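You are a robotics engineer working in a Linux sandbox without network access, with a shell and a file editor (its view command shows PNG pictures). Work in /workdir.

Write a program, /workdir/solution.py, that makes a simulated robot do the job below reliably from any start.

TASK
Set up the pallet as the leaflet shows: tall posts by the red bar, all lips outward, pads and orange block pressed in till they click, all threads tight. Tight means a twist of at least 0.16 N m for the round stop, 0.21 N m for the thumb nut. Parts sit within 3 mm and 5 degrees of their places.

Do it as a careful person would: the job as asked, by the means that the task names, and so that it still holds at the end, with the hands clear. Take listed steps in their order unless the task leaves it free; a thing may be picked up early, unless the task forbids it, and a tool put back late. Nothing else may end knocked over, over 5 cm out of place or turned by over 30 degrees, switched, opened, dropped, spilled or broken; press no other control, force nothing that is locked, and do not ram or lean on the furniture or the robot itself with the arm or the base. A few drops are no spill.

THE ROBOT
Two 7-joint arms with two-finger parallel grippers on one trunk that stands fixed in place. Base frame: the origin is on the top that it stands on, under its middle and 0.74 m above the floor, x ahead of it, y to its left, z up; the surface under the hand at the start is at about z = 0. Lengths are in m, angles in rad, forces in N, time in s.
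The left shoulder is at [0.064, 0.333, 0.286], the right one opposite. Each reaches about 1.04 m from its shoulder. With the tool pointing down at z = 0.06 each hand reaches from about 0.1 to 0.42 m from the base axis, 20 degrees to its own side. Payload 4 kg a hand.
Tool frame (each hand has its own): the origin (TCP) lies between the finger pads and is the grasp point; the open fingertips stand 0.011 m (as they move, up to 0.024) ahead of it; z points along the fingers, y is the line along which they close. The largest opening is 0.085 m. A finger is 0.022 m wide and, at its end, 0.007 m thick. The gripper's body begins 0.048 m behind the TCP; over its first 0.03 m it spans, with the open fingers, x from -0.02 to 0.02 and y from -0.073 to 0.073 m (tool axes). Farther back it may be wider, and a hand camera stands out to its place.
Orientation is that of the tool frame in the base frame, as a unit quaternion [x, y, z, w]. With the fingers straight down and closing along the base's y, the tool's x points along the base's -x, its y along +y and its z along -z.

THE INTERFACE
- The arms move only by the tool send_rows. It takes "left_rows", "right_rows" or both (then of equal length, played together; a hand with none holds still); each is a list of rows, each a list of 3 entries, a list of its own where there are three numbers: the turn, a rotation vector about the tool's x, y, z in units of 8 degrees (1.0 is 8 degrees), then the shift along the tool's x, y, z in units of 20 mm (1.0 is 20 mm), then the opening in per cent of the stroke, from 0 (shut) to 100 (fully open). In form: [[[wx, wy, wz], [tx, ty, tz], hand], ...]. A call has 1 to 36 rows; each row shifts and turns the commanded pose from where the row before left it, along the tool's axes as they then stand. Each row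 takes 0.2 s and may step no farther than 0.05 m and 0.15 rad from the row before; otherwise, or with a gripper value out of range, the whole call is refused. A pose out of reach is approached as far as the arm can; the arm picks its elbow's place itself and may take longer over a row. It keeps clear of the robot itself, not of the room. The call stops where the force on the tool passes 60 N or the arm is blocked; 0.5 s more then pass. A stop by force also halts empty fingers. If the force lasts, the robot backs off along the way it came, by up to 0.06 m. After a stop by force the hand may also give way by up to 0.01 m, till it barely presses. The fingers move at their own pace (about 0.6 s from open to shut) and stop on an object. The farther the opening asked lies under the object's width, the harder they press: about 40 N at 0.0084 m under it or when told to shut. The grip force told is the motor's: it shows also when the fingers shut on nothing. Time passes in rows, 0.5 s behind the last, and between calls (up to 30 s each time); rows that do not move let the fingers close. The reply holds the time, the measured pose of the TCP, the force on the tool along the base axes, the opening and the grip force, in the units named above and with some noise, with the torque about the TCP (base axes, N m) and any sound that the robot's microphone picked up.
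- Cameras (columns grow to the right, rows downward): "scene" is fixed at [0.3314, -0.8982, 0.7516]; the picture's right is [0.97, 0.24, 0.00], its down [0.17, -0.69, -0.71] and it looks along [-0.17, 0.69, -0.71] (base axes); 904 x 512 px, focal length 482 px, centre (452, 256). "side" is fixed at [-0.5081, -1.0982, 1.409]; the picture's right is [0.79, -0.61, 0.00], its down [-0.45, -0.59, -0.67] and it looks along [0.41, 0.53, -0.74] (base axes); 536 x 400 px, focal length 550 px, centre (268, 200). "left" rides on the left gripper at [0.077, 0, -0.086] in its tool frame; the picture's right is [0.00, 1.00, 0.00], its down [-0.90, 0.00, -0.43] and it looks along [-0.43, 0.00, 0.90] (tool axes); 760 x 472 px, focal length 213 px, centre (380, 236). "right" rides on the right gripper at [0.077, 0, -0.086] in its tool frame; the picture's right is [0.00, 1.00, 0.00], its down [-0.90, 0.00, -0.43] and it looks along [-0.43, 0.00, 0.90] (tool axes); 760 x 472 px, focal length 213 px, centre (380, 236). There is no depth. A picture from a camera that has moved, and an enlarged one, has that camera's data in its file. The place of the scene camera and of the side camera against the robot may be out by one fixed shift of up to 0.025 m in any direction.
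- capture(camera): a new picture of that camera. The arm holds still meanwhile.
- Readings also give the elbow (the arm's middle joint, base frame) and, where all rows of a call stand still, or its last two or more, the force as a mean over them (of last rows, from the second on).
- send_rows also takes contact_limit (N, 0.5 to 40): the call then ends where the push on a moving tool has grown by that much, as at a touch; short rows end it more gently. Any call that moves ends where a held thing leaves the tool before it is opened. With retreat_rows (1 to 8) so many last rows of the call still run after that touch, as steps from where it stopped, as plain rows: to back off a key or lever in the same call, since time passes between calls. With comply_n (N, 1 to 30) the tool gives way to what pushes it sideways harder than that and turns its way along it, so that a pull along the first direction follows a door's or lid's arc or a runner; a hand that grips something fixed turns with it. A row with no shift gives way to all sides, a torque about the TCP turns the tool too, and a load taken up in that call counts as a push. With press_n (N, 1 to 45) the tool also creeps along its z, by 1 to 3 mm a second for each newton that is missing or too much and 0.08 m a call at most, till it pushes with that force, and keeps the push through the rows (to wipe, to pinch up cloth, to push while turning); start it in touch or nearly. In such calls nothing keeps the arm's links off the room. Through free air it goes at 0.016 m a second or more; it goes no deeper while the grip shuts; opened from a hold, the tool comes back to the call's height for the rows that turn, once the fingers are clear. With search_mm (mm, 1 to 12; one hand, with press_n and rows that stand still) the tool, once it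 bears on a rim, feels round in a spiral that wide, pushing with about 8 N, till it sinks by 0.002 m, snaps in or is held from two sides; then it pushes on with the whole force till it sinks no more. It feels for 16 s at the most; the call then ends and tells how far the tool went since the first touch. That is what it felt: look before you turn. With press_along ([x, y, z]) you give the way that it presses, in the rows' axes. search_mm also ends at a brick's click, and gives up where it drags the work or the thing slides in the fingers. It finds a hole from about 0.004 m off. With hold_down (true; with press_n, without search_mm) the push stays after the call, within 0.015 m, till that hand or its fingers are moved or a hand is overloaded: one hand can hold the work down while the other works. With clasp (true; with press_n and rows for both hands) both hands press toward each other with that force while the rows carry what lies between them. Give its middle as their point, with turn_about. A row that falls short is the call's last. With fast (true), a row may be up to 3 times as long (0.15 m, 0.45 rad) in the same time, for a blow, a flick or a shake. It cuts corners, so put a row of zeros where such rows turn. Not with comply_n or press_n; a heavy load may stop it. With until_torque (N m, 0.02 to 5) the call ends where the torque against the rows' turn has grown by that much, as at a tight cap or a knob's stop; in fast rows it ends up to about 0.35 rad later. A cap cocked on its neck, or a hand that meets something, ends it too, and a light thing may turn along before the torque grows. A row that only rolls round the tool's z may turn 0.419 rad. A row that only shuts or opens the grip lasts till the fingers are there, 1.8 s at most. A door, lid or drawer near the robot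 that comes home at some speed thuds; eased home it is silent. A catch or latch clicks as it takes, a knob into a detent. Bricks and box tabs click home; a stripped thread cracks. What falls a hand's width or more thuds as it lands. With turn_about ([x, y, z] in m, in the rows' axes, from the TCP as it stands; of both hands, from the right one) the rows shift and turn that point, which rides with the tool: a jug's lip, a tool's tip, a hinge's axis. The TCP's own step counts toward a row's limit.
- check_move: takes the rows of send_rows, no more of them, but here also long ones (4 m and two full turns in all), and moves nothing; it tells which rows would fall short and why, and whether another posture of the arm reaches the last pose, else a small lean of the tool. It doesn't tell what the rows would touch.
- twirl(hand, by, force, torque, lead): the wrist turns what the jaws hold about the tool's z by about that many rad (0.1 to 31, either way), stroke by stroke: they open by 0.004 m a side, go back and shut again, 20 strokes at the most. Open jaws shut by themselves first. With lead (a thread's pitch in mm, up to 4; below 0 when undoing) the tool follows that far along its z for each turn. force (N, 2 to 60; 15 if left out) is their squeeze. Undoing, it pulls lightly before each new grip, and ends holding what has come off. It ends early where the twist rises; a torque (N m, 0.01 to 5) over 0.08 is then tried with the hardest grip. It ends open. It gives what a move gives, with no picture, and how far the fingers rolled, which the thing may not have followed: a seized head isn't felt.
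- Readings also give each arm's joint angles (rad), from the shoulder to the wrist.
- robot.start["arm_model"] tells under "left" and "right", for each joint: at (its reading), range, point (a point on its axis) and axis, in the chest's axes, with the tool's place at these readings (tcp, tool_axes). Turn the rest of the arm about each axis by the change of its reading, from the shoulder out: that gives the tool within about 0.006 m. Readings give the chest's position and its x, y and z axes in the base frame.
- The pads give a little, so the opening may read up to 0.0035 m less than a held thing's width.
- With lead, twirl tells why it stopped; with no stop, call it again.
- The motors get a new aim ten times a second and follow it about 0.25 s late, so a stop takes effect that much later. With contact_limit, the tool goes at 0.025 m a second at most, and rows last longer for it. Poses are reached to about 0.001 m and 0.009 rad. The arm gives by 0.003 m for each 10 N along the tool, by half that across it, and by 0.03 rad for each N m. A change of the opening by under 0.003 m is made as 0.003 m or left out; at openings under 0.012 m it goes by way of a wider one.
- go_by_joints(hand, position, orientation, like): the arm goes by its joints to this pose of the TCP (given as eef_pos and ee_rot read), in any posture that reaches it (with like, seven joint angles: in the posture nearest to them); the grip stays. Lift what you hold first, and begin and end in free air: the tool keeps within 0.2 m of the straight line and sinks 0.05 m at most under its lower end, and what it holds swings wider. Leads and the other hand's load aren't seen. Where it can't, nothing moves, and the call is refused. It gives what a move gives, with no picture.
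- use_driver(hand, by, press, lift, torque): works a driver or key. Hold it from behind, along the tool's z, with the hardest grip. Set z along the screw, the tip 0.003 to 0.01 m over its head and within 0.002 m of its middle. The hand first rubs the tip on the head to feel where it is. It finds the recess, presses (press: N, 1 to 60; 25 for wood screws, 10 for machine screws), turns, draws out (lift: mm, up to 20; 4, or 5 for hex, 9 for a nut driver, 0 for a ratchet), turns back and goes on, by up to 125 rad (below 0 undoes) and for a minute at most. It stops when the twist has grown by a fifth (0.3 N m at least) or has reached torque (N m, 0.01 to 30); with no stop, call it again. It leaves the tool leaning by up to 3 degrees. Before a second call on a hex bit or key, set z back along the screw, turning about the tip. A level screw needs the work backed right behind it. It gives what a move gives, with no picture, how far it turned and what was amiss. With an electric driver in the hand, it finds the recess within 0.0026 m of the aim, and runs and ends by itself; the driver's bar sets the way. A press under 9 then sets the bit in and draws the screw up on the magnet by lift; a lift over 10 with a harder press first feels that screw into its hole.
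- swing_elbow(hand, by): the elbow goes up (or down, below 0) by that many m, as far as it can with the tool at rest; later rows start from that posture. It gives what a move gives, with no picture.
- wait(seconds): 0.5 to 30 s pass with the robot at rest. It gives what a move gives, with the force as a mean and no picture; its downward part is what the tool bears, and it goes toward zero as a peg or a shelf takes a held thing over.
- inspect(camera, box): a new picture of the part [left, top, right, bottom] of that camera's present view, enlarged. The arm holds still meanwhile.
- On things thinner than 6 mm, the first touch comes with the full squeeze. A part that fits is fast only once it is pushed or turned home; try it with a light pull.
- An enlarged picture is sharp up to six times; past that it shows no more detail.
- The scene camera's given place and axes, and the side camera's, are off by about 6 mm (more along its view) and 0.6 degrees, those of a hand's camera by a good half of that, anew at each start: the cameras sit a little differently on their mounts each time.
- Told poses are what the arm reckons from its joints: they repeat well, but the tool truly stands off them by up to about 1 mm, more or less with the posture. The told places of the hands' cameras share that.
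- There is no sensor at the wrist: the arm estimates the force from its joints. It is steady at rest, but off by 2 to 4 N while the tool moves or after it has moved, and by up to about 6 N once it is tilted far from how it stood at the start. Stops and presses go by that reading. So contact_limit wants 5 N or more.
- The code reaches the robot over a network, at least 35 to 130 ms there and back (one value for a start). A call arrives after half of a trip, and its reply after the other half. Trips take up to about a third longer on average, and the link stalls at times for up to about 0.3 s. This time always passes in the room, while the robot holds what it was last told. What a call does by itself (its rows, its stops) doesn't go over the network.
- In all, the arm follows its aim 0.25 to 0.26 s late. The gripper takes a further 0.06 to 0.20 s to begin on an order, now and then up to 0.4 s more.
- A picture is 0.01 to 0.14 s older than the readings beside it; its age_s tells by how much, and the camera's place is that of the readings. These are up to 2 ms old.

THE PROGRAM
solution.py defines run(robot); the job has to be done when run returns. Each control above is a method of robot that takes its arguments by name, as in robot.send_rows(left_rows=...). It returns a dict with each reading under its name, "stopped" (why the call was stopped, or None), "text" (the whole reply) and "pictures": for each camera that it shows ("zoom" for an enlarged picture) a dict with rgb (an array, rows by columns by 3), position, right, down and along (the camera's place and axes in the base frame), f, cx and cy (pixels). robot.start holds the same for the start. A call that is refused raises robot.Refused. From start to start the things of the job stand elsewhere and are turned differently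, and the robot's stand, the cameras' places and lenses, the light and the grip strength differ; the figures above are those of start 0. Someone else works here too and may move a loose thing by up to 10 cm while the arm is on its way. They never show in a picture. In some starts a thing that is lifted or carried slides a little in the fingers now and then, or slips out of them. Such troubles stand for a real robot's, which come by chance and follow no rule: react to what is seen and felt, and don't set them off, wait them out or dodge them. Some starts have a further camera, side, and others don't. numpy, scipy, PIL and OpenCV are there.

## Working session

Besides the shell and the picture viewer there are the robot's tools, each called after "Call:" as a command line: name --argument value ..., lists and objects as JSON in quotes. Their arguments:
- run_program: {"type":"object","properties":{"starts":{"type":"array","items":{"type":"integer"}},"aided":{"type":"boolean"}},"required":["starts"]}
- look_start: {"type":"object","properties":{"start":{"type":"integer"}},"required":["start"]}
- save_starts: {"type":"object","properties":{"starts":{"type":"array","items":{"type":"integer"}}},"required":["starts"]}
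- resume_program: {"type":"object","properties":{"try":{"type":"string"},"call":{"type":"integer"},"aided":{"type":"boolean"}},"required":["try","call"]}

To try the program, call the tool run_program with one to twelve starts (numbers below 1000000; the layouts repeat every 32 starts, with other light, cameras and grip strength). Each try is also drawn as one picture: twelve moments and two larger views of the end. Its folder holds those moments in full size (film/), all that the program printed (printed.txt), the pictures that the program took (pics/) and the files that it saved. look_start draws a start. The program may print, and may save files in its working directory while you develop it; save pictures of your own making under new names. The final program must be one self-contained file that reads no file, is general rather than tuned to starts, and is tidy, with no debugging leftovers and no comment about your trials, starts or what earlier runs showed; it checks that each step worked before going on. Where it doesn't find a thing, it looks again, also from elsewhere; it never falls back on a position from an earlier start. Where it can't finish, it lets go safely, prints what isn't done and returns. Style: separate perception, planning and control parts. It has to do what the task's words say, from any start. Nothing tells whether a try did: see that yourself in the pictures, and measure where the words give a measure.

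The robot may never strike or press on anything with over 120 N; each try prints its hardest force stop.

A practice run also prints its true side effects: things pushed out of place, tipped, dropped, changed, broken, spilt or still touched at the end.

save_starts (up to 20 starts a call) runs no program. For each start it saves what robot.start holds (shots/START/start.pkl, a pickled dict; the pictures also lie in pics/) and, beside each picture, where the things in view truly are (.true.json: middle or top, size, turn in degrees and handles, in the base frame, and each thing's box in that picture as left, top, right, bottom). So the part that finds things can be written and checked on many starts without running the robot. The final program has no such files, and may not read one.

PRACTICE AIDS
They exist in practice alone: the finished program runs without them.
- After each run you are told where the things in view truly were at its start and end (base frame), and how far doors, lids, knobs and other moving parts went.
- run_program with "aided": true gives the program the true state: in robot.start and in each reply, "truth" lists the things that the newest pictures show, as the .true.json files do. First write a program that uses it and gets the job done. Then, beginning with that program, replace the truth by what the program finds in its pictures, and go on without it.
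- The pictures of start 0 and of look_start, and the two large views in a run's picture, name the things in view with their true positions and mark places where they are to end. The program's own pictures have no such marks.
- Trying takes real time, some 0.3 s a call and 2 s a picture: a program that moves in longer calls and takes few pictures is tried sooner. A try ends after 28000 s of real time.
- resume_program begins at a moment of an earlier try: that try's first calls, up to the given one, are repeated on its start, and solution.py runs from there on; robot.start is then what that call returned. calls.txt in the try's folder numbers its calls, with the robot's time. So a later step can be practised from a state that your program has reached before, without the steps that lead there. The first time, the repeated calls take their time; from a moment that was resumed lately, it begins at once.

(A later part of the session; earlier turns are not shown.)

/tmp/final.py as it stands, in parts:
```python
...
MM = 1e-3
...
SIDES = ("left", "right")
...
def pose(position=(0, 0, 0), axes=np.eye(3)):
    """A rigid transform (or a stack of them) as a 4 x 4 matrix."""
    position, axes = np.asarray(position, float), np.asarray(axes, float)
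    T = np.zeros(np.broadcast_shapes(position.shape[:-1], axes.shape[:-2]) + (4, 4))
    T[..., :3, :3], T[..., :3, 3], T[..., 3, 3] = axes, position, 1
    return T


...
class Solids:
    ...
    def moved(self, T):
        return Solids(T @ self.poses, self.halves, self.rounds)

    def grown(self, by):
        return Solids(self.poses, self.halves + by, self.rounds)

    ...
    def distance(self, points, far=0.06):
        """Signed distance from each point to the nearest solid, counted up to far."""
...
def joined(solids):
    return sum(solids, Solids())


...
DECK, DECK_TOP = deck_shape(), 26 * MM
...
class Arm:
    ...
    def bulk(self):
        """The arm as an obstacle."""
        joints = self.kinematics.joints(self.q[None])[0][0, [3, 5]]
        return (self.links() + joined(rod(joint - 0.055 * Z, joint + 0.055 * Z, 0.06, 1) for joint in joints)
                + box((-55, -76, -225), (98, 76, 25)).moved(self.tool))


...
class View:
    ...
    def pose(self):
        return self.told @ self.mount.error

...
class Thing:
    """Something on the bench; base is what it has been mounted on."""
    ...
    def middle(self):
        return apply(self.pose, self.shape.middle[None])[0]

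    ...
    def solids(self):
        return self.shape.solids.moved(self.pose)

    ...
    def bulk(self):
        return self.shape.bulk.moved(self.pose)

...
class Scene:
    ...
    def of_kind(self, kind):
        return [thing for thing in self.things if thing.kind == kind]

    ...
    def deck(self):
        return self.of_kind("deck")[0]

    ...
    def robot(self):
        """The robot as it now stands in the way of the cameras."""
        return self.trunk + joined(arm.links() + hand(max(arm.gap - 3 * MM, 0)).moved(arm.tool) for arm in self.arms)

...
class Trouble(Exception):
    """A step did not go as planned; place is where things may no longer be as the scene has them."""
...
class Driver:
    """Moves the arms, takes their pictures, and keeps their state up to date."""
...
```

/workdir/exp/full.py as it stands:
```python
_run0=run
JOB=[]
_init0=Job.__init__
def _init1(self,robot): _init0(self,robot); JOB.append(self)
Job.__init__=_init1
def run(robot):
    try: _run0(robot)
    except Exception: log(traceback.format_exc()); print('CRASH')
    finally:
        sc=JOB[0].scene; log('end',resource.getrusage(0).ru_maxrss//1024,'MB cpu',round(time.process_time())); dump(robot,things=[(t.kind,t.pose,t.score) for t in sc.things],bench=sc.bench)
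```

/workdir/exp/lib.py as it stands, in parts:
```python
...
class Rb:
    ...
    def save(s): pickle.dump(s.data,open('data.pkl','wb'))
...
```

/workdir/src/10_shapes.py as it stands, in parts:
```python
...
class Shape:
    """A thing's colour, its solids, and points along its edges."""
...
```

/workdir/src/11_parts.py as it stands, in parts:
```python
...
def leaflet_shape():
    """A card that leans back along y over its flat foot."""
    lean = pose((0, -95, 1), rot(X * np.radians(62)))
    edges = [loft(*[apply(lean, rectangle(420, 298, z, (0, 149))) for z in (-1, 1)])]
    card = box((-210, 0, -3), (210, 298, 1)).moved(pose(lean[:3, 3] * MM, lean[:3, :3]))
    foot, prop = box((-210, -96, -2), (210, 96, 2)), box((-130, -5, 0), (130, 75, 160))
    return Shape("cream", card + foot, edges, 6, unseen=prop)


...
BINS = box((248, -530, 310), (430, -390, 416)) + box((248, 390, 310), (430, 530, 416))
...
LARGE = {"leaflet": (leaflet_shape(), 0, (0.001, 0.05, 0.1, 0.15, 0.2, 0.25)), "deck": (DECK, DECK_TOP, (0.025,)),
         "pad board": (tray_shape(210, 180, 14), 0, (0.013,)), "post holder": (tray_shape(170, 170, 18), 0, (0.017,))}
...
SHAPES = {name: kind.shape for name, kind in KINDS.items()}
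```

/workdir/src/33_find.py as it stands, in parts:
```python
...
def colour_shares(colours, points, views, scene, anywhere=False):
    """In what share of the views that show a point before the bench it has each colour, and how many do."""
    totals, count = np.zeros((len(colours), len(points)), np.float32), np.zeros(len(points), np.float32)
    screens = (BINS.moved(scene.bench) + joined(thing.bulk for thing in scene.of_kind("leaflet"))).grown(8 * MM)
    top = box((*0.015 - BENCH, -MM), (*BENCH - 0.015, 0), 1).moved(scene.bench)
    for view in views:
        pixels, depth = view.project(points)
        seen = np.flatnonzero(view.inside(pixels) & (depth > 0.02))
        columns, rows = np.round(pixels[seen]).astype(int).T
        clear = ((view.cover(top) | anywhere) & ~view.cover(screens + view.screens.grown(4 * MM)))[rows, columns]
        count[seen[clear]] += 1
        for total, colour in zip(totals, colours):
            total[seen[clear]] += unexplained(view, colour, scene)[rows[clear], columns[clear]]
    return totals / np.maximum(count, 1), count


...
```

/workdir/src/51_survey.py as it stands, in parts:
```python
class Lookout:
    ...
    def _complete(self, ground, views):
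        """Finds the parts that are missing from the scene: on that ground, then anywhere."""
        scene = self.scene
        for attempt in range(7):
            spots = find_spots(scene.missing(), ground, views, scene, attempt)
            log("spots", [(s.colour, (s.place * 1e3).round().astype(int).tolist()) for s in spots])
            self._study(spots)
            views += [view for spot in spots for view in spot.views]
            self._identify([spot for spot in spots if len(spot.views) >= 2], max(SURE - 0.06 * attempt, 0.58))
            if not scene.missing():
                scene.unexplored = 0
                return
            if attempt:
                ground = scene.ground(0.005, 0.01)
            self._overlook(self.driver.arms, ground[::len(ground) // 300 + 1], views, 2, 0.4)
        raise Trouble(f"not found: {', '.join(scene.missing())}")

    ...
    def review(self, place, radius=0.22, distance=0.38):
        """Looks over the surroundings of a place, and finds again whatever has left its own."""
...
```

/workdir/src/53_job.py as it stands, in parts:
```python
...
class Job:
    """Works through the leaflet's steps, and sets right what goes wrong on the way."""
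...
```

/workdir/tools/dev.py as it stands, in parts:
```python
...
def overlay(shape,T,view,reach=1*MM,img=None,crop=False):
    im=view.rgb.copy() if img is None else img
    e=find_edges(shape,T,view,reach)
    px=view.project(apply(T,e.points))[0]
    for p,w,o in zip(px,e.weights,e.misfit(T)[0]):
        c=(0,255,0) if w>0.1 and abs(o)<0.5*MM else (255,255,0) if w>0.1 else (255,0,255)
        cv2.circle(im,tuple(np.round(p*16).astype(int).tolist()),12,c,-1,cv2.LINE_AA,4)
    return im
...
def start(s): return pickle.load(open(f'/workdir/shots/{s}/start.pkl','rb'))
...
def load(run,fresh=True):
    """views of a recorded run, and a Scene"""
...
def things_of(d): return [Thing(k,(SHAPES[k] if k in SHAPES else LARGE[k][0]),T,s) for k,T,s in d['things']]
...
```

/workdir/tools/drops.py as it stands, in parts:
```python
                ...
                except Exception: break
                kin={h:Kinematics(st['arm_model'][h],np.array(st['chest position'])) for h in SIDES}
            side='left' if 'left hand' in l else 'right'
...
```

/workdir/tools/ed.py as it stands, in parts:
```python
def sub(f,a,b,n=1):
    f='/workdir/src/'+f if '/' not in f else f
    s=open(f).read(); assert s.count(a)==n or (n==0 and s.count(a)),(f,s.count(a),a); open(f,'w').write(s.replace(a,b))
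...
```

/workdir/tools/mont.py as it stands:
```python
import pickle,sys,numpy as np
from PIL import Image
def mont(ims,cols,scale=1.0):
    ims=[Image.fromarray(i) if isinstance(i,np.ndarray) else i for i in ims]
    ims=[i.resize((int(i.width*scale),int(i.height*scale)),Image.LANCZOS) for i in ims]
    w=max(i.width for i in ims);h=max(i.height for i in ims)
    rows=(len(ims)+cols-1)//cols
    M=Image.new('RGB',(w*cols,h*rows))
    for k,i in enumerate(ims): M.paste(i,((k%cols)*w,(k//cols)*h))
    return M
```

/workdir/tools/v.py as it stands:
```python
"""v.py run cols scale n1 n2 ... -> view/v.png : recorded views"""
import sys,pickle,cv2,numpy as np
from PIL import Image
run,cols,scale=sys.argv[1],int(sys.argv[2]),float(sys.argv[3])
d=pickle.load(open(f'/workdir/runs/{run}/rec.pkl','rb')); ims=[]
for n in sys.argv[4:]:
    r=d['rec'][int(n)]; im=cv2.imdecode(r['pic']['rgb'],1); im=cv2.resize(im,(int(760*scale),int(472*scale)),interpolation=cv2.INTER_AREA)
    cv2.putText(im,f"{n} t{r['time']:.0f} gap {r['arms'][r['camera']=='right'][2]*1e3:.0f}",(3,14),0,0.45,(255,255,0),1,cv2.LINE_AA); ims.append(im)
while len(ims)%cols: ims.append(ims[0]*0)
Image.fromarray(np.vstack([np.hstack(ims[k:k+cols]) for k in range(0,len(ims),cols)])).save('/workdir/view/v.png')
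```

```bash
cd /workdir; ls -t exp | head -8; cat exp/wall.py; ls -t exp/*res* 2>/dev/null; cat tools/build.py; awk '$2>705 && $2<735' runs/034_start61/calls.txt; cat runs/028_start19/printed.txt | head -5; tail -30 runs/028_start19/solution.py
```

```text
wall.py
inhand.pkl
hand.py
drop.py
dbg.py
full.py
e7.py
e6.py
WALL=[[('bar',Z,Y),('pad',X,Z)],[('short post',X,Z),('block',Z,X)],[('nut',LOBES@X,Z),('tall post',X,Z)],[('stop',X,Z),('bar',Z,Y)]]
_survey0=Job._survey
def _survey1(self):
    _survey0(self); sc=self.scene; d=self.driver; h=self.handler
    which=int(abs(sc.deck.pose[0,3])*100+abs(sc.deck.pose[1,3])*100)%4 if PICK is None else PICK
    for kind,up,along in WALL[which]:
      try:
        thing=sc.of_kind(kind)[0]; sh=thing.shape; best=None
        for side in (1,-1):
            for x in np.arange(-0.095,0.03,0.01):
                R=sc.deck.pose[:3,:3]@frame(Z,X)@frame(up,along).T
                P=apply(sc.deck.pose,np.array([[x,side*0.125,0]]))[0]*(1,1,0)
                T=pose(P-R@sh.middle*(1,1,0)-(sh.corners@R[2]).min()*Z,R)
                room=(sc.bulk(thing,sc.deck)+sc.trunk).distance(apply(T,sh.solids.skin(0.005))+0.004*Z,0.2).min()
                if best is None or room>best[0]: best=room,T,side
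        room,T,side=best; log('WALL',kind,room,eul(T))
        for _ in range(4):
            route=Route(sc,thing,T); route.ends=route.ends[:1]; reach,grasp,_=route.first_leg(); h.pick(thing,reach,grasp)
            while h.load:
                reach,last=route.second_leg(h.load.arm,h.load.grasp); h.put_down(reach)
            if last: break
        way=-side*sc.deck.pose[:3,1]*0.045
        body=thing.solids.skin(4*MM); body=body[body[:,2]>3*MM]
        st=shoves(body,way); st=st[thing.solids.distance(apply(st.poses,hand_skin(0,0.005))).min(1)>2*MM]
        st.costs+=3*np.abs(st.poses[:,:3,0]@unit(way))
        reach=Stop([sc.space(a,thing,parked=True) for a in sc.arms],None,np.eye(4),st).easiest(); arm=reach.arm
        d.take_turn(arm); d.grip(arm,0); d.travel(arm,reach.raised); d.glide(arm,reach.tool,0.025,contact_limit=7)
        log('WALL pushed',d.glide(arm,shifted(reach.tool,way),0.008,contact_limit=5)); d.glide(arm,shifted(arm.tool,-0.1*way)); d.glide(arm,shifted(arm.tool,RISE*Z))
        sc.remove(thing); self.lookout.review(thing.middle)
      except Exception: log(traceback.format_exc()); self._unload(); self.lookout.review(thing.middle)
Job._survey=_survey1
PICK=None
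"""build.py [exp.py [max_prefix]] : concatenates src/*.py (and an experiment) into solution.py"""
import sys,glob,os
top=sys.argv[2] if len(sys.argv)>2 else '99'
s=''.join(open(f).read() for f in sorted(glob.glob('/workdir/src/*.py')) if os.path.basename(f)[:2]<=top)
if len(sys.argv)>1:
    for f in sys.argv[1].split(','): s+='\n\n'+open(f).read()
open('/workdir/solution.py','w').write(s)
compile(s,'solution.py','exec')
print(len(s.splitlines()),'lines')
360 705.7 s send_rows
361 706.5 s send_rows
362 707.7 s send_rows
363 709.0 s send_rows
364 710.2 s send_rows
365 711.3 s wait
366 711.4 s inspect
367 713.5 s go_by_joints
368 717.0 s go_by_joints
369 719.0 s go_by_joints
370 721.1 s go_by_joints
371 723.8 s go_by_joints
372 724.9 s wait
373 725.0 s inspect
374 725.2 s inspect
375 725.3 s inspect
376 725.4 s inspect
377 730.7 s go_by_joints
378 731.8 s wait
379 731.9 s inspect
380 732.0 s inspect
381 732.2 s inspect
382 734.5 s go_by_joints
start 1760.0 [0.2616, -0.0416, 0.0943] [-0.003, 0.98, -0.002, 0.201] [0.1, 0.2, 6.9] 0.0177 None None
scene None None None None None None None
    pallet deck [0.217, -0.092, 0.03] 90.0 0
    tall post [0.161, -0.16, 0.056] 90.0 0
    tall post [0.273, -0.16, 0.056] -90.0 0
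import numpy as np, json
from scipy.spatial.transform import Rotation
from PIL import Image
def show(tag,r):
    print(tag,r.get('time_s'),r.get('left_eef_pos'),r.get('left_ee_rot'),r.get('left_force'),r.get('left_finger_gap'),r.get('stopped'),r.get('heard'))
    for t in r.get('truth',[]) or []:
        s=json.dumps(t)
        if tag!='start' and ('rest pad' in s or ' post' in s or 'deck' in s): print('   ',t['name'],t['centre'],t['yaw'],t['tilt'])
def run(robot):
    r=robot.start
    pass
    show('start',r)
    r=robot.capture(camera='scene'); show('scene',r)
    robot.inspect(camera='scene',box=[300,60,604,230])
    robot.capture(camera='left')
    R=Rotation.from_quat(robot.start['left_ee_rot']).as_matrix()
    r=robot.send_rows(left_rows=[[[0,0,0],[0,0,0],0]]*8,press_n=9,press_along=(-R[2]).tolist(),search_mm=4)
    show('search',r)
    r=robot.capture(camera='scene'); show('scene',r)
    robot.capture(camera='left')
```

```bash
cd /workdir; export PYTHONPATH=$PYTHONPATH:tools OMP_NUM_THREADS=1; python3 - <<'E'
from ed import sub
sub('33_find.py','''    screens = (BINS.moved(scene.bench) + joined(thing.bulk for thing in scene.of_kind("leaflet"))).grown(8 * MM)
''','''    cards = joined(thing.bulk[1:] for thing in scene.of_kind("leaflet"))
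    screens = (BINS.moved(scene.bench) + cards).grown(8 * MM)
''')
sub('11_parts.py','return Shape("cream", card + foot, edges, 6, unseen=prop)','return Shape("cream", foot + card, edges, 6, unseen=prop)')
sub('51_survey.py','ground[::len(ground) // 300 + 1], views, 2, 0.4)','ground[::len(ground) // 300 + 1] + 5 * MM * Z, views, 2, 0.4)')
E
grep -n "solids\[:1\]\|solids.poses\[0\|bulk\[" src/*.py; sed -n 1,79p src/10_shapes.py | grep -n "class Shape" -A32
python3 - <<'E'
import pickle,numpy as np
d=pickle.load(open('/workdir/runs/034_start61/rec.pkl','rb'))
m={}
for r in d['rec']: m[r['camera']]=r['mount']
st=dict(arm_model=d['start']['arm_model'],chest=d['start']['chest position'],things=[(k,T.tolist()) for k,T,s in d['things']],bench=d['bench'].tolist(),mounts={k:v.tolist() for k,v in m.items()})
def plain(x):
    if isinstance(x,dict): return {k:plain(v) for k,v in x.items()}
    if isinstance(x,(list,tuple)): return [plain(v) for v in x]
    if isinstance(x,np.ndarray): return x.tolist()
    return x
open('/workdir/exp/state61.py','w').write('STATE='+repr(plain(st))+'\n')
for k,T,s in d['things']: print(k,(T[:3,3]*1e3).round())
E
cat > exp/res.py <<'E'
_dinit=Driver.__init__
def _dinit1(self,robot):
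    pics={c:robot.capture(camera=c) for c in SIDES}
    robot.start=dict(pics['right'],arm_model=STATE['arm_model'],pictures={c:pics[c]['pictures'][c] for c in SIDES}); robot.start['chest position']=STATE['chest']
    _dinit(self,robot)
Driver.__init__=_dinit1
def _survey1(self):
    sc=self.scene; sc.bench=np.array(STATE['bench']); sc.doubt=0.01; sc.unexplored=0
    for c in SIDES: self.driver.mounts[c].error=np.array(STATE['mounts'][c])
    sc.things=[Thing(k,(SHAPES[k] if k in SHAPES else LARGE[k][0]),np.array(T)) for k,T in STATE['things']]
    for t in sc.things:
        if t.kind in('block','bar','nut') and t.pose[2,3]>0.02 and sc.deck.solids.distance(t.middle[None]*(1,1,0)+0.02*Z)[0]<0: t.base=sc.deck
    self.lookout.review(np.array([0.4,-0.34,0.19]))
Job._survey=_survey1
_step0=Job._step
def _step1(self,*a):
    _step0(self,*a); raise Trouble('enough')
Job._step=_step1
E
python3 tools/build.py exp/dbg.py,exp/state61.py,exp/res.py,exp/full.py
```

```text
src/11_parts.py:84:    (-130, 70, 4, 4), (-130, -70, 4, 4), (-70, 0, 4, 4), (55, 0, 4, 4)]) + DECK.bulk[2:5]
src/33_find.py:36:    cards = joined(thing.bulk[1:] for thing in scene.of_kind("leaflet"))
src/33_find.py:107:    for body in [thing.solids[:1] for thing in scene.things if thing.base]:
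src/33_find.py:168:        depth = -min(thing.corners[:, 2].min(), others.distance(thing.solids[:1].skin(0.01)).min() - MM)
src/33_find.py:179:            body = shape.solids.poses[0, :3, 3]
42:class Shape:
43-    """A thing's colour, its solids, and points along its edges."""
44-
45-    def __init__(self, colour, solids, edges, spacing=1.5, folds=1, flips=False, unseen=Solids()):
46-        """folds: how often it looks the same in a turn about z (0: always); flips: also upside down."""
47-        self.colour, self.solids, self.folds, self.flips = colour, solids, folds, flips
48-        self.bulk = solids + unseen
49-        edges = np.concatenate(edges)
50-        length = np.linalg.norm(edges[:, 3:6] - edges[:, :3], axis=1)
51-        counts = np.maximum(np.round(length / spacing), 1).astype(int)
52-        share = np.concatenate([(np.arange(n) + 0.5) / n for n in counts])[:, None]
53-        self.corners = edges[ConvexHull(edges[:, :3]).vertices, :3] * MM
54-        self.stretch = np.repeat(length / counts / spacing, counts)
55-        edges = np.repeat(edges, counts, 0)
56-        self.points = (edges[:, :3] * (1 - share) + edges[:, 3:6] * share) * MM
57-        self.tangents = unit(edges[:, 3:6] - edges[:, :3])
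58-        self.faces = edges[:, 6:12].reshape(-1, 2, 3)
59-        self.sorts = edges[:, 12].astype(int)
60-        self.outward = np.where(self.sorts[:, None] == RIM, np.cross(self.faces[:, 0], self.tangents),
61-                                unit(self.faces.sum(1)))
62-        self.middle = (self.corners.min(0) + self.corners.max(0)) / 2
63-        self.radius = np.linalg.norm(self.corners - self.middle, axis=1).max()
64-
65-    def twins(self, count=24):
66-        """The turns that leave the shape as it is."""
67-        count = self.folds or count
68-        turns = turn(Z, circle(count))
69-        return np.concatenate([turns, turns @ turn(X, np.pi)]) if self.flips else turns
70-
71-    def twin_near(self, T, other):
72-        """The same placing of the shape as T, with its axes as near as can be to those of the other."""
73-        twins = T @ self.twins(360)
74-        return twins[angle_between(twins, other).argmin()]
leaflet [590. -79.   0.]
deck [347. -47.  26.]
pad board [ 291. -356.    0.]
post holder [291. 240.   0.]
bar [343.  81.  36.]
nut [371.  82.  46.]
tall post [447. 245.  12.]
pad [ 227. -380.   13.]
pad [ 148. -346.    7.]
pad [ 312. -506.    7.]
short post [364. 387.  12.]
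pad [ 158. -218.    7.]
short post [162. 130.  12.]
block [346. -39.  26.]
tall post [121. -69.  17.]
stop [ 119. -433.   17.]
2762 lines
```

Call:
resume_program --try "034_start61" --call 371

```text
start 61: the program crashed; ended at 724 s after 2 calls; force stops 0; side effects: none; picture: runs/035_start61/film.png
truly, at the start (base frame, m): pallet deck middle [0.347, -0.048, 0.03], turned -88.0 degrees; tall post middle [0.447, 0.245, 0.042], turned 162.0 degrees; tall post middle [0.346, 0.118, 0.035], turned -88.0 degrees; short post middle [0.364, 0.386, 0.031], turned -44.0 degrees; short post middle [0.163, 0.129, 0.031], turned 123.0 degrees; end bar middle [0.32, -0.283, 0.024], turned -90.0 degrees; rest pad middle [0.159, -0.218, 0.009], turned 157.0 degrees; rest pad middle [0.148, -0.346, 0.009], turned -25.0 degrees; rest pad middle [0.228, -0.38, 0.015], turned -90.0 degrees; rest pad middle [0.313, -0.506, 0.009], turned 14.0 degrees; data block middle [0.455, -0.494, 0.01], turned -75.0 degrees; round stop middle [0.138, -0.409, 0.018], turned 54.0 degrees; thumb nut middle [0.442, -0.411, 0.009], turned -138.0 degrees; thumb nut middle [0.155, -0.471, 0.009], turned -35.0 degrees; leaflet middle [0.59, -0.081, 0.133], turned -93.0 degrees; bushes bin middle [0.663, -0.51, 0.363], turned -90.0 degrees
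truly, at the end (base frame, m): pallet deck middle [0.347, -0.048, 0.03], turned -88.0 degrees; tall post middle [0.447, 0.245, 0.042], turned 162.0 degrees; tall post middle [0.151, -0.069, 0.017], turned 3.0 degrees; short post middle [0.364, 0.386, 0.031], turned -44.0 degrees; short post middle [0.163, 0.129, 0.031], turned 123.0 degrees; end bar middle [0.343, 0.08, 0.036], turned 92.0 degrees; rest pad middle [0.159, -0.218, 0.009], turned 157.0 degrees; rest pad middle [0.148, -0.346, 0.009], turned -25.0 degrees; rest pad middle [0.228, -0.38, 0.015], turned -90.0 degrees; rest pad middle [0.313, -0.506, 0.009], turned 14.0 degrees; data block middle [0.347, -0.04, 0.028], turned 92.0 degrees; round stop middle [0.138, -0.409, 0.018], turned 54.0 degrees; thumb nut middle [0.372, 0.081, 0.054], turned -173.0 degrees; thumb nut middle [0.598, -0.275, 0.012], turned -87.0 degrees; pad board middle [0.29, -0.355, 0.007], turned -90.0 degrees; bushes bin middle [0.663, -0.51, 0.363], turned -90.0 degrees
CRASH
Traceback (most recent call last):
  File "solution.py", line 2762, in run
    sc=JOB[0].scene; log('end',resource.getrusage(0).ru_maxrss//1024,'MB cpu',round(time.process_time())); dump(robot,things=[(t.kind,t.pose,t.score) for t in sc.things],bench=sc.bench)
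       ~~~^^^
IndexError: list index out of range
```

```bash
cd /workdir; tail -12 runs/035_start61/log.txt | cut -c1-200; sed -n 1,30p src/20_kin.py
```

```text
                  ~~~~~~^^^^^^^
  File "solution.py", line 2737, in _dinit1
    _dinit(self,robot)
    ~~~~~~^^^^^^^^^^^^
  File "solution.py", line 1893, in __init__
    self._read(start)
    ~~~~~~~~~~^^^^^^^
  File "solution.py", line 2716, in _read1
    CLOCK[0]=reply['time_s']; LAST[0]={k:v for k,v in reply.items() if k!='pictures'}; return _read0(self,reply)
             ~~~~~^^^^^^^^^^
KeyError: 'time_s'



# =============================================================================
# The robot's body
# =============================================================================

class Kinematics:
    """Forward and inverse kinematics of one arm, on stacks of postures."""

    def __init__(self, model, chest):
        self.limits = np.array(model["range"])
        points, axes = np.array(model["point"]) + chest, unit(model["axis"])
        self._set(points, axes, pose(np.array(model["tcp"]) + chest, self._square(model["tool_axes"])))
        links = self.links(-np.array([model["at"]]))[0]
        self._set(np.einsum("kij,kj->ki", links[:, :3, :3], points) + links[:, :3, 3],
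                  np.einsum("kij,kj->ki", links[:, :3, :3], axes), links[6] @ self.tool)
        self.shoulder = np.array([*self.points[0, :2], self.points[1, 2]])
        self.upper = self.points[3, 2] - self.points[1, 2]
        self.fore = self.points[5, 2] - self.points[3, 2]
        self.hand = self.tool[2, 3] - self.points[5, 2]

    @staticmethod
    def _square(tool_axes):
        return frame(tool_axes[2], tool_axes[1])

    def _set(self, points, axes, tool):
        self.points, self.axes, self.tool = points, axes, tool
        self.cross = np.cross(axes[:, None], -np.eye(3))

    def links(self, q):
```

```bash
cd /workdir; export PYTHONPATH=$PYTHONPATH:tools OMP_NUM_THREADS=1; sed -i "s/dict(pics\['right'\],arm_model/dict(robot.wait(seconds=0.5),arm_model/" exp/res.py; python3 tools/build.py exp/dbg.py,exp/state61.py,exp/res.py,exp/full.py
```

```text
2762 lines
```

Call:
resume_program --try "034_start61" --call 371

```text
start 61: the program ran to its end; ended at 1800 s after 498 calls; force stops 0; side effects: none; picture: runs/036_start61/film.png
truly, at the start (base frame, m): pallet deck middle [0.347, -0.048, 0.03], turned -88.0 degrees; tall post middle [0.447, 0.245, 0.042], turned 162.0 degrees; tall post middle [0.346, 0.118, 0.035], turned -88.0 degrees; short post middle [0.364, 0.386, 0.031], turned -44.0 degrees; short post middle [0.163, 0.129, 0.031], turned 123.0 degrees; end bar middle [0.32, -0.283, 0.024], turned -90.0 degrees; rest pad middle [0.159, -0.218, 0.009], turned 157.0 degrees; rest pad middle [0.148, -0.346, 0.009], turned -25.0 degrees; rest pad middle [0.228, -0.38, 0.015], turned -90.0 degrees; rest pad middle [0.313, -0.506, 0.009], turned 14.0 degrees; data block middle [0.455, -0.494, 0.01], turned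 -75.0 degrees; round stop middle [0.138, -0.409, 0.018], turned 54.0 degrees; thumb nut middle [0.442, -0.411, 0.009], turned -138.0 degrees; thumb nut middle [0.155, -0.471, 0.009], turned -35.0 degrees; leaflet middle [0.59, -0.081, 0.133], turned -93.0 degrees; bushes bin middle [0.663, -0.51, 0.363], turned -90.0 degrees
truly, at the end (base frame, m): pallet deck middle [0.347, -0.048, 0.03], turned -88.0 degrees; tall post middle [0.447, 0.245, 0.042], turned 162.0 degrees; tall post middle [0.151, -0.069, 0.017], turned 3.0 degrees; short post middle [0.364, 0.386, 0.031], turned -44.0 degrees; short post middle [0.163, 0.129, 0.031], turned 123.0 degrees; end bar middle [0.343, 0.08, 0.036], turned 92.0 degrees; rest pad middle [0.159, -0.218, 0.009], turned 157.0 degrees; rest pad middle [0.148, -0.346, 0.009], turned -25.0 degrees; rest pad middle [0.228, -0.38, 0.015], turned -90.0 degrees; rest pad middle [0.313, -0.506, 0.009], turned 14.0 degrees; data block middle [0.347, -0.04, 0.028], turned 92.0 degrees; round stop middle [0.138, -0.409, 0.018], turned 54.0 degrees; thumb nut middle [0.372, 0.081, 0.054], turned -173.0 degrees; thumb nut middle [0.316, 0.08, 0.054], turned -78.0 degrees; dowels bin middle [0.663, 0.41, 0.363], turned -90.0 degrees; bushes bin middle [0.663, -0.51, 0.363], turned -90.0 degrees
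Stopped: enough.
Not mounted: stop, tall post, tall post, short post, short post, pad, pad, pad, pad.
```

```bash
cd /workdir; export PYTHONPATH=$PYTHONPATH:tools OMP_NUM_THREADS=1; python3 tools/lg.py '036_start61' -a | cut -c1-190 | grep -v -E "twirl|there\?|locate|flips|from |hop .*None" | head -50
```

```text
## 036_start61
736 spots [('black', [593, -284, 19])]
754 found nut 0.64 [597.9 -274.7 23.][180. -0. 92.9] [6, 7, 8]
773 spots [('black', [597, -278, 14]), ('black', [348, -421, 22])]
799 found nut 0.62 [598.3 -273.9 0.][-0. 0. -86.2] [11, 13, 16]
799 found nut 0.18 [354.8 -425.7 25.7][-90. 0. 57.7] [12, 14, 15]
817 spots [('black', [597, -277, 14]), ('black', [55, 7, 17]), ('black', [243, 191, 24])]
854 found nut 0.84 [598. -274.6 23.][-180. 0. -86.8] [27, 30, 33]
854 found nut 0.13 [34.5 10.5 25.7][90. -0. 131.1] [25, 28, 31]
854 found nut 0.13 [244.4 193.3 3.5][-48.8 -15.5 76.8] [26, 29, 32]
854 ===== nut
854 shove None
854 TROUBLE nut the nut is not where it was
880 spots [('black', [596, -278, 19])]
898 found nut 0.78 [598.2 -274.3 23.][-180. 0. -86.7] [38, 39, 40]
920 spots [('black', [597, -276, 15]), ('black', [680, -82, 21])]
940 TROUBLE nut no place to look from
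958 spots [('black', [592, -280, 21])]
980 found nut 0.85 [598.2 -274.6 23.][-180. -0. -86.5] [50, 51, 52]
980 shove None
980 TROUBLE nut the nut is not where it was
1009 spots [('black', [597, -278, 20])]
1028 found nut 0.51 [597.8 -274.8 23.][180. -0. 93.4] [57, 58, 59]
1039 spots [('black', [597, -276, 14])]
1056 found nut 0.79 [597.7 -274.6 23.][-180. 0. -86.6] [64, 65, 66]
1056 shove None
1056 TROUBLE nut the nut is not where it was
1079 spots [('black', [596, -278, 19])]
1096 found nut 0.84 [598.1 -274.5 23.][180. -0. 93.4] [72, 73, 74]
1096 shove None
1096 TROUBLE nut the nut is not where it was
1120 spots [('black', [598, -276, 14])]
1144 found nut 0.61 [597.8 -275. 23.][-180. -0. -86.4] [77, 78, 79]
1157 spots [('black', [598, -275, 14]), ('black', [682, -86, 20])]
1183 TROUBLE nut no place to look from
1199 spots [('black', [593, -281, 15])]
1214 found nut 0.85 [597.8 -274.8 23.][-180. -0. 93.6] [87, 88, 89]
1214 shove None
1214 TROUBLE nut the nut is not where it was
1248 spots [('black', [596, -278, 12])]
1272 found nut 0.82 [598.5 -274.8 23.][-180. 0. -86.6] [92, 93, 94]
1272 shove None
1272 TROUBLE nut the nut is not where it was
1308 spots [('black', [596, -277, 13])]
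1334 found nut 0.68 [597.9 -274.4 23.][180. -0. 93.7] [97, 98, 99]
1350 spots [('black', [597, -276, 13]), ('black', [682, -86, 20])]
1362 TROUBLE nut no place to look from
1383 spots [('black', [591, -280, 17])]
1402 found nut 0.82 [598.2 -274.6 23.][180. 0. -86.3] [107, 108, 109]
1402 shove None
```

```bash
cd /workdir; export PYTHONPATH=$PYTHONPATH:tools OMP_NUM_THREADS=1; python3 tools/lg.py '036_start61' 1403 1800 -a | cut -c1-190 | grep -v -E "twirl|there\?|locate|flips|from |hop .*None" | head -24; python3 tools/v.py 036_start61 3 0.6 6 7 8 27 30 33
```

```text
## 036_start61
1423 spots [('black', [596, -277, 13])]
1439 found nut 0.82 [598.2 -274.8 23.][180. -0. 93.7] [112, 113, 114]
1439 plan right [170.3 39.3 13.][90. -67.5 0.] cost 16.2 grasp [8.1 -19.6 -1.8][-0. 60. 112.5] 0.6 pick 5.2
1455 confirm nut 0.86 116 [-0. 0.1 0.2 1.2 -1. 5.4]
1458 descent None [0.5 -0. -0.5 -4.1 -2.2 -0.] [3.2 4.2 -0.4]
1461 gripped nut 27.1 [3.28 4.32 -0.12] 42.1
1464 firm 0.79 0.5 slid 0.8 [1.3 0.2 0.3]
1464 in hand 0.79 117 [0.6 1.2 0.2 -0.8 -15.2 -6.5] 27.1
1477 firm 0.84 1.7 slid 0.77 [-0. -0.6 1.3]
1477 in hand 0.84 118 [-1.7 -0. -0.1 -4.6 -1.5 -13.5] 26.8
1480 put [-1.1 -0.7 -1.9 3.7 -1.4 3.6] [-1.9 0. 4.4]
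1485 confirm nut 0.74 120 [0.3 -1.5 3.6 3.6 7.6 17.6]
1485 plan left Station cost 4.8 grasp [6.9 -16.7 28.6][180. -45. 112.5] 0.7 pick 1.1
1500 confirm nut 0.63 122 [0.5 -1.5 -3.6 -30.1 -15. 17.8]
1500 TROUBLE nut the nut has shifted
1500 plan left Station cost 5.0 grasp [6.9 -16.7 28.6][-180. 45. -67.5] 0.7 pick 1.4
1514 confirm nut 0.81 124 [0.2 -0.6 1.9 -9.6 -0.7 4.3]
1518 descent None [0.1 0.4 0.9 2.6 3.2 2.6] [-1.3 -3.2 0.9]
1520 gripped nut 27.1 [-1.92 -2.11 0.98] 42.4
1524 in hand 0.87 125 [0.2 -0.4 0. -3.9 0.3 9.3] 27.1
1535 firm 0.85 1.3 slid 0.75 [0.5 -0.5 1.1]
1535 in hand 0.85 126 [-1.3 0.4 -0.1 -0.5 3. 0.9] 27.1
1538 firm 0.52 0.3 slid 0.59 [0.4 0.3 0.3]
```

View /workdir/view/v.png

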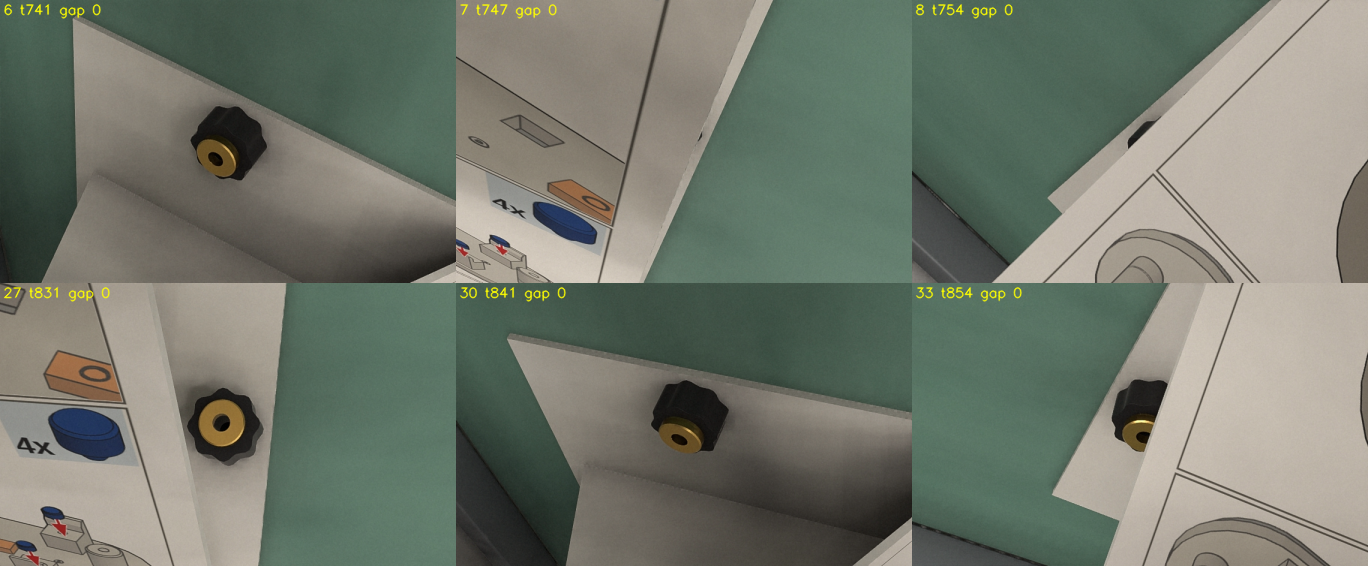

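```bash
cd /workdir; export PYTHONPATH=$PYTHONPATH:tools OMP_NUM_THREADS=1; python3 tools/lg.py '034_start60' 960 1125 -a | cut -c1-150 | grep -v -E "twirl|there\?|flips|from |hop .*None|spots" | head -32; python3 tools/lg.py '034_start54' 0 420 -a | cut -c1-110 | grep -E "found|=====|large" | awk '{print $1,$2,$3,$4,$5}' | tr '\n' ';'
```

```text
## 034_start60
971 locate deck 0.95 120 [0.2 0.1 0.8 -0.6 1.5 -0.3]
971 on seat nut 0.89 120 [-0. 0. 0.1 -0. -0.5 289.3]
971 ===== stop
971 plan right Station cost 4.7 grasp [0. -15. 37.6][180. 60. -90.] 0.0 pick 0.7
986 confirm stop 0.96 122 [-3.3 -0.2 -0.3 -1.9 -1.8 -4.6]
986 TROUBLE stop the stop has shifted
986 plan right Station cost 5.1 grasp [0. -15. 37.6][180. -60. 90.] 0.0 pick 0.8
1000 confirm stop 0.96 124 [0.2 -0.1 0.8 -0.7 -1.3 0.6]
1003 descent None [0.4 -1.1 -0. 6.7 -1.7 -1.7] [1.6 0.7 -1.8]
1007 gripped stop 34.4 [2.27 -0.77 -0.81] 38.6
1010 in hand 0.83 125 [0.4 0.7 0. -0.2 -2.8 -1.1] 34.4
1019 firm 0.76 2.7 slid 0.76 [-0.6 1.7 2.7]
1019 in hand 0.76 126 [2.7 0.2 0.4 -1.1 7.5 -7.] 34.4
1022 in hand 0.82 127 [0.2 -0. 0.3 0.2 6.4 2.] 34.4
1022 locate deck 0.37 128 [0.5 -3.8 0.1 -0.1 -0.1 -9.1]
1022 TROUBLE stop the deck is not where it was
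1026 refused it found no way there; nothing moved right [-0.28 0.65 -0.08 2.04 -0.75 1.32 2.74] [0.44 0.83 -0.04 1.65 0.01 1.48 0.12] [326.8 -175.1 18
1039 off the way False
1039 refused it found no way there; nothing moved right [0.79 0.88 0.54 1.67 -0.26 1.53 0.48] [1.16 1.09 -0. 1.26 0.77 1.58 -2.55] [306.1 -203.2 111.6
1054 off the way False
1056 firm 0.72 2.6 slid 0.8 [1.6 2.1 -4.6]
1056 in hand 0.8 129 [-4.5 -2.4 1.5 13.2 -21.1 1.9] 34.4
1064 firm 0.78 0.4 slid 0.78 [-0.1 0.3 -0.1]
1064 in hand 0.78 130 [-0.4 -0. -0.1 -0. 1. 0.8] 34.4
1067 put [1. 0.4 -0.2 -1.7 1.1 1.7] [-0.1 0.1 1.8]
1071 confirm stop 0.89 132 [0.2 0.5 0.3 -10.3 -1.4 68.2]
1089 plan left Station cost 0.0 grasp [0. 0. 46.3][180. 0. 90.] 0.0 pick 0.0
1101 confirm stop 0.62 136 [0.5 -0.2 -0. 8.3 3.1 1.5]
1104 descent None [-0.3 -0.4 -0.3 -1.7 2. -3.] [-0.3 0.8 -0.7]
1107 gripped stop 34.4 [0.87 -0.86 -1.17] 38.8
1111 firm 0.77 0.2 slid 0.78 [-0.1 0.2 0.5]
57 large leaflet 0.78 [570.7;57 large deck 0.94 [244.8;124 large pad board 0.9;124 large post holder 0.9;184 found bar 0.96 [319.5;184 found tall post 0.92;184 found stop 0.7 [151.3;184 found short post 0.92;184 found tall post 0.91;184 found short post 0.93;184 found block 0.92 [468.3;184 found nut 0.95 [153.7;184 found nut 0.83 [180.8;184 found pad 0.92 [193.7;184 found pad 0.93 [325.9;184 found pad 0.94 [227.6;184 found pad 0.95 [227.6;
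```

```bash
cd /workdir; export PYTHONPATH=$PYTHONPATH:tools OMP_NUM_THREADS=1; cat > /tmp/t.py <<'E'
exec(open('/workdir/tools/dev.py').read())
from PIL import Image
views,sc,d=load('034_start60',False)
deck=[t for t in things_of(d) if t.kind=='deck'][0]
ims=[overlay(DECK,deck.pose,views[k],2*MM) for k in (127,128)]
Image.fromarray(np.hstack(ims)).save('/workdir/view/v.png')
E
python3 /tmp/t.py; grep -h "locate deck" runs/03[234]_start*/log.txt | awk '{print $4}' | sort -n | awk '{a[NR]=$1} END {print NR, a[1],a[2],a[3],a[4],a[5],a[6],a[10],a[int(NR/20)],a[int(NR/2)]}'
```

```text
1138 0.37 0.67 0.67 0.69 0.71 0.71 0.73 0.83 0.93
```

View /workdir/view/v.png

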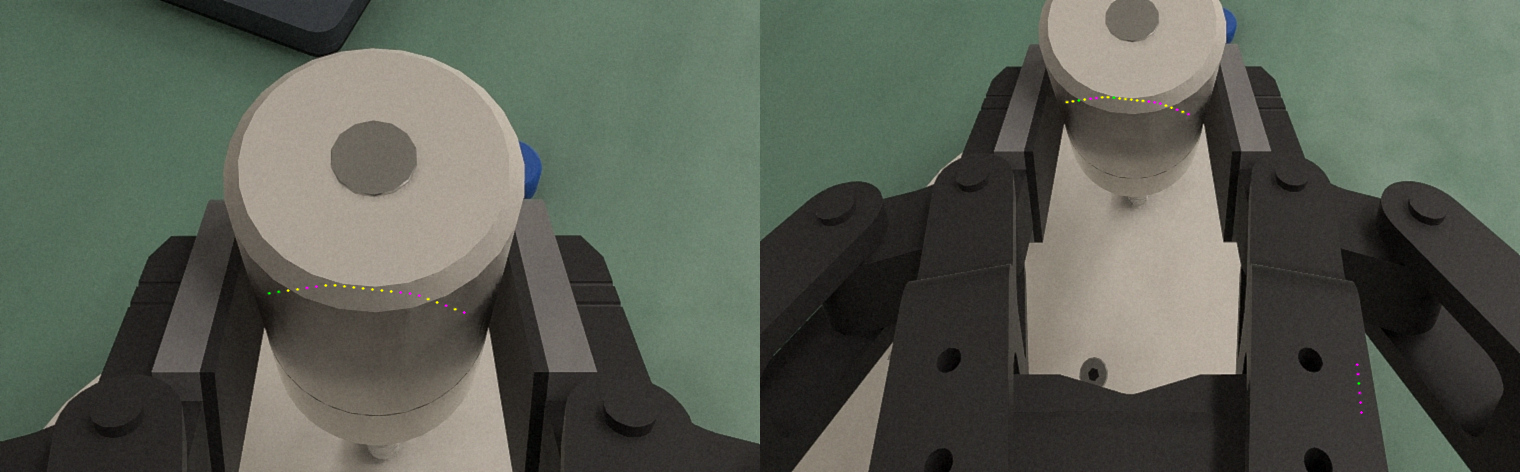

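```bash
cd /workdir; export PYTHONPATH=$PYTHONPATH:tools OMP_NUM_THREADS=1; python3 tools/build.py exp/dbg.py,exp/full.py
```

```text
2739 lines
```

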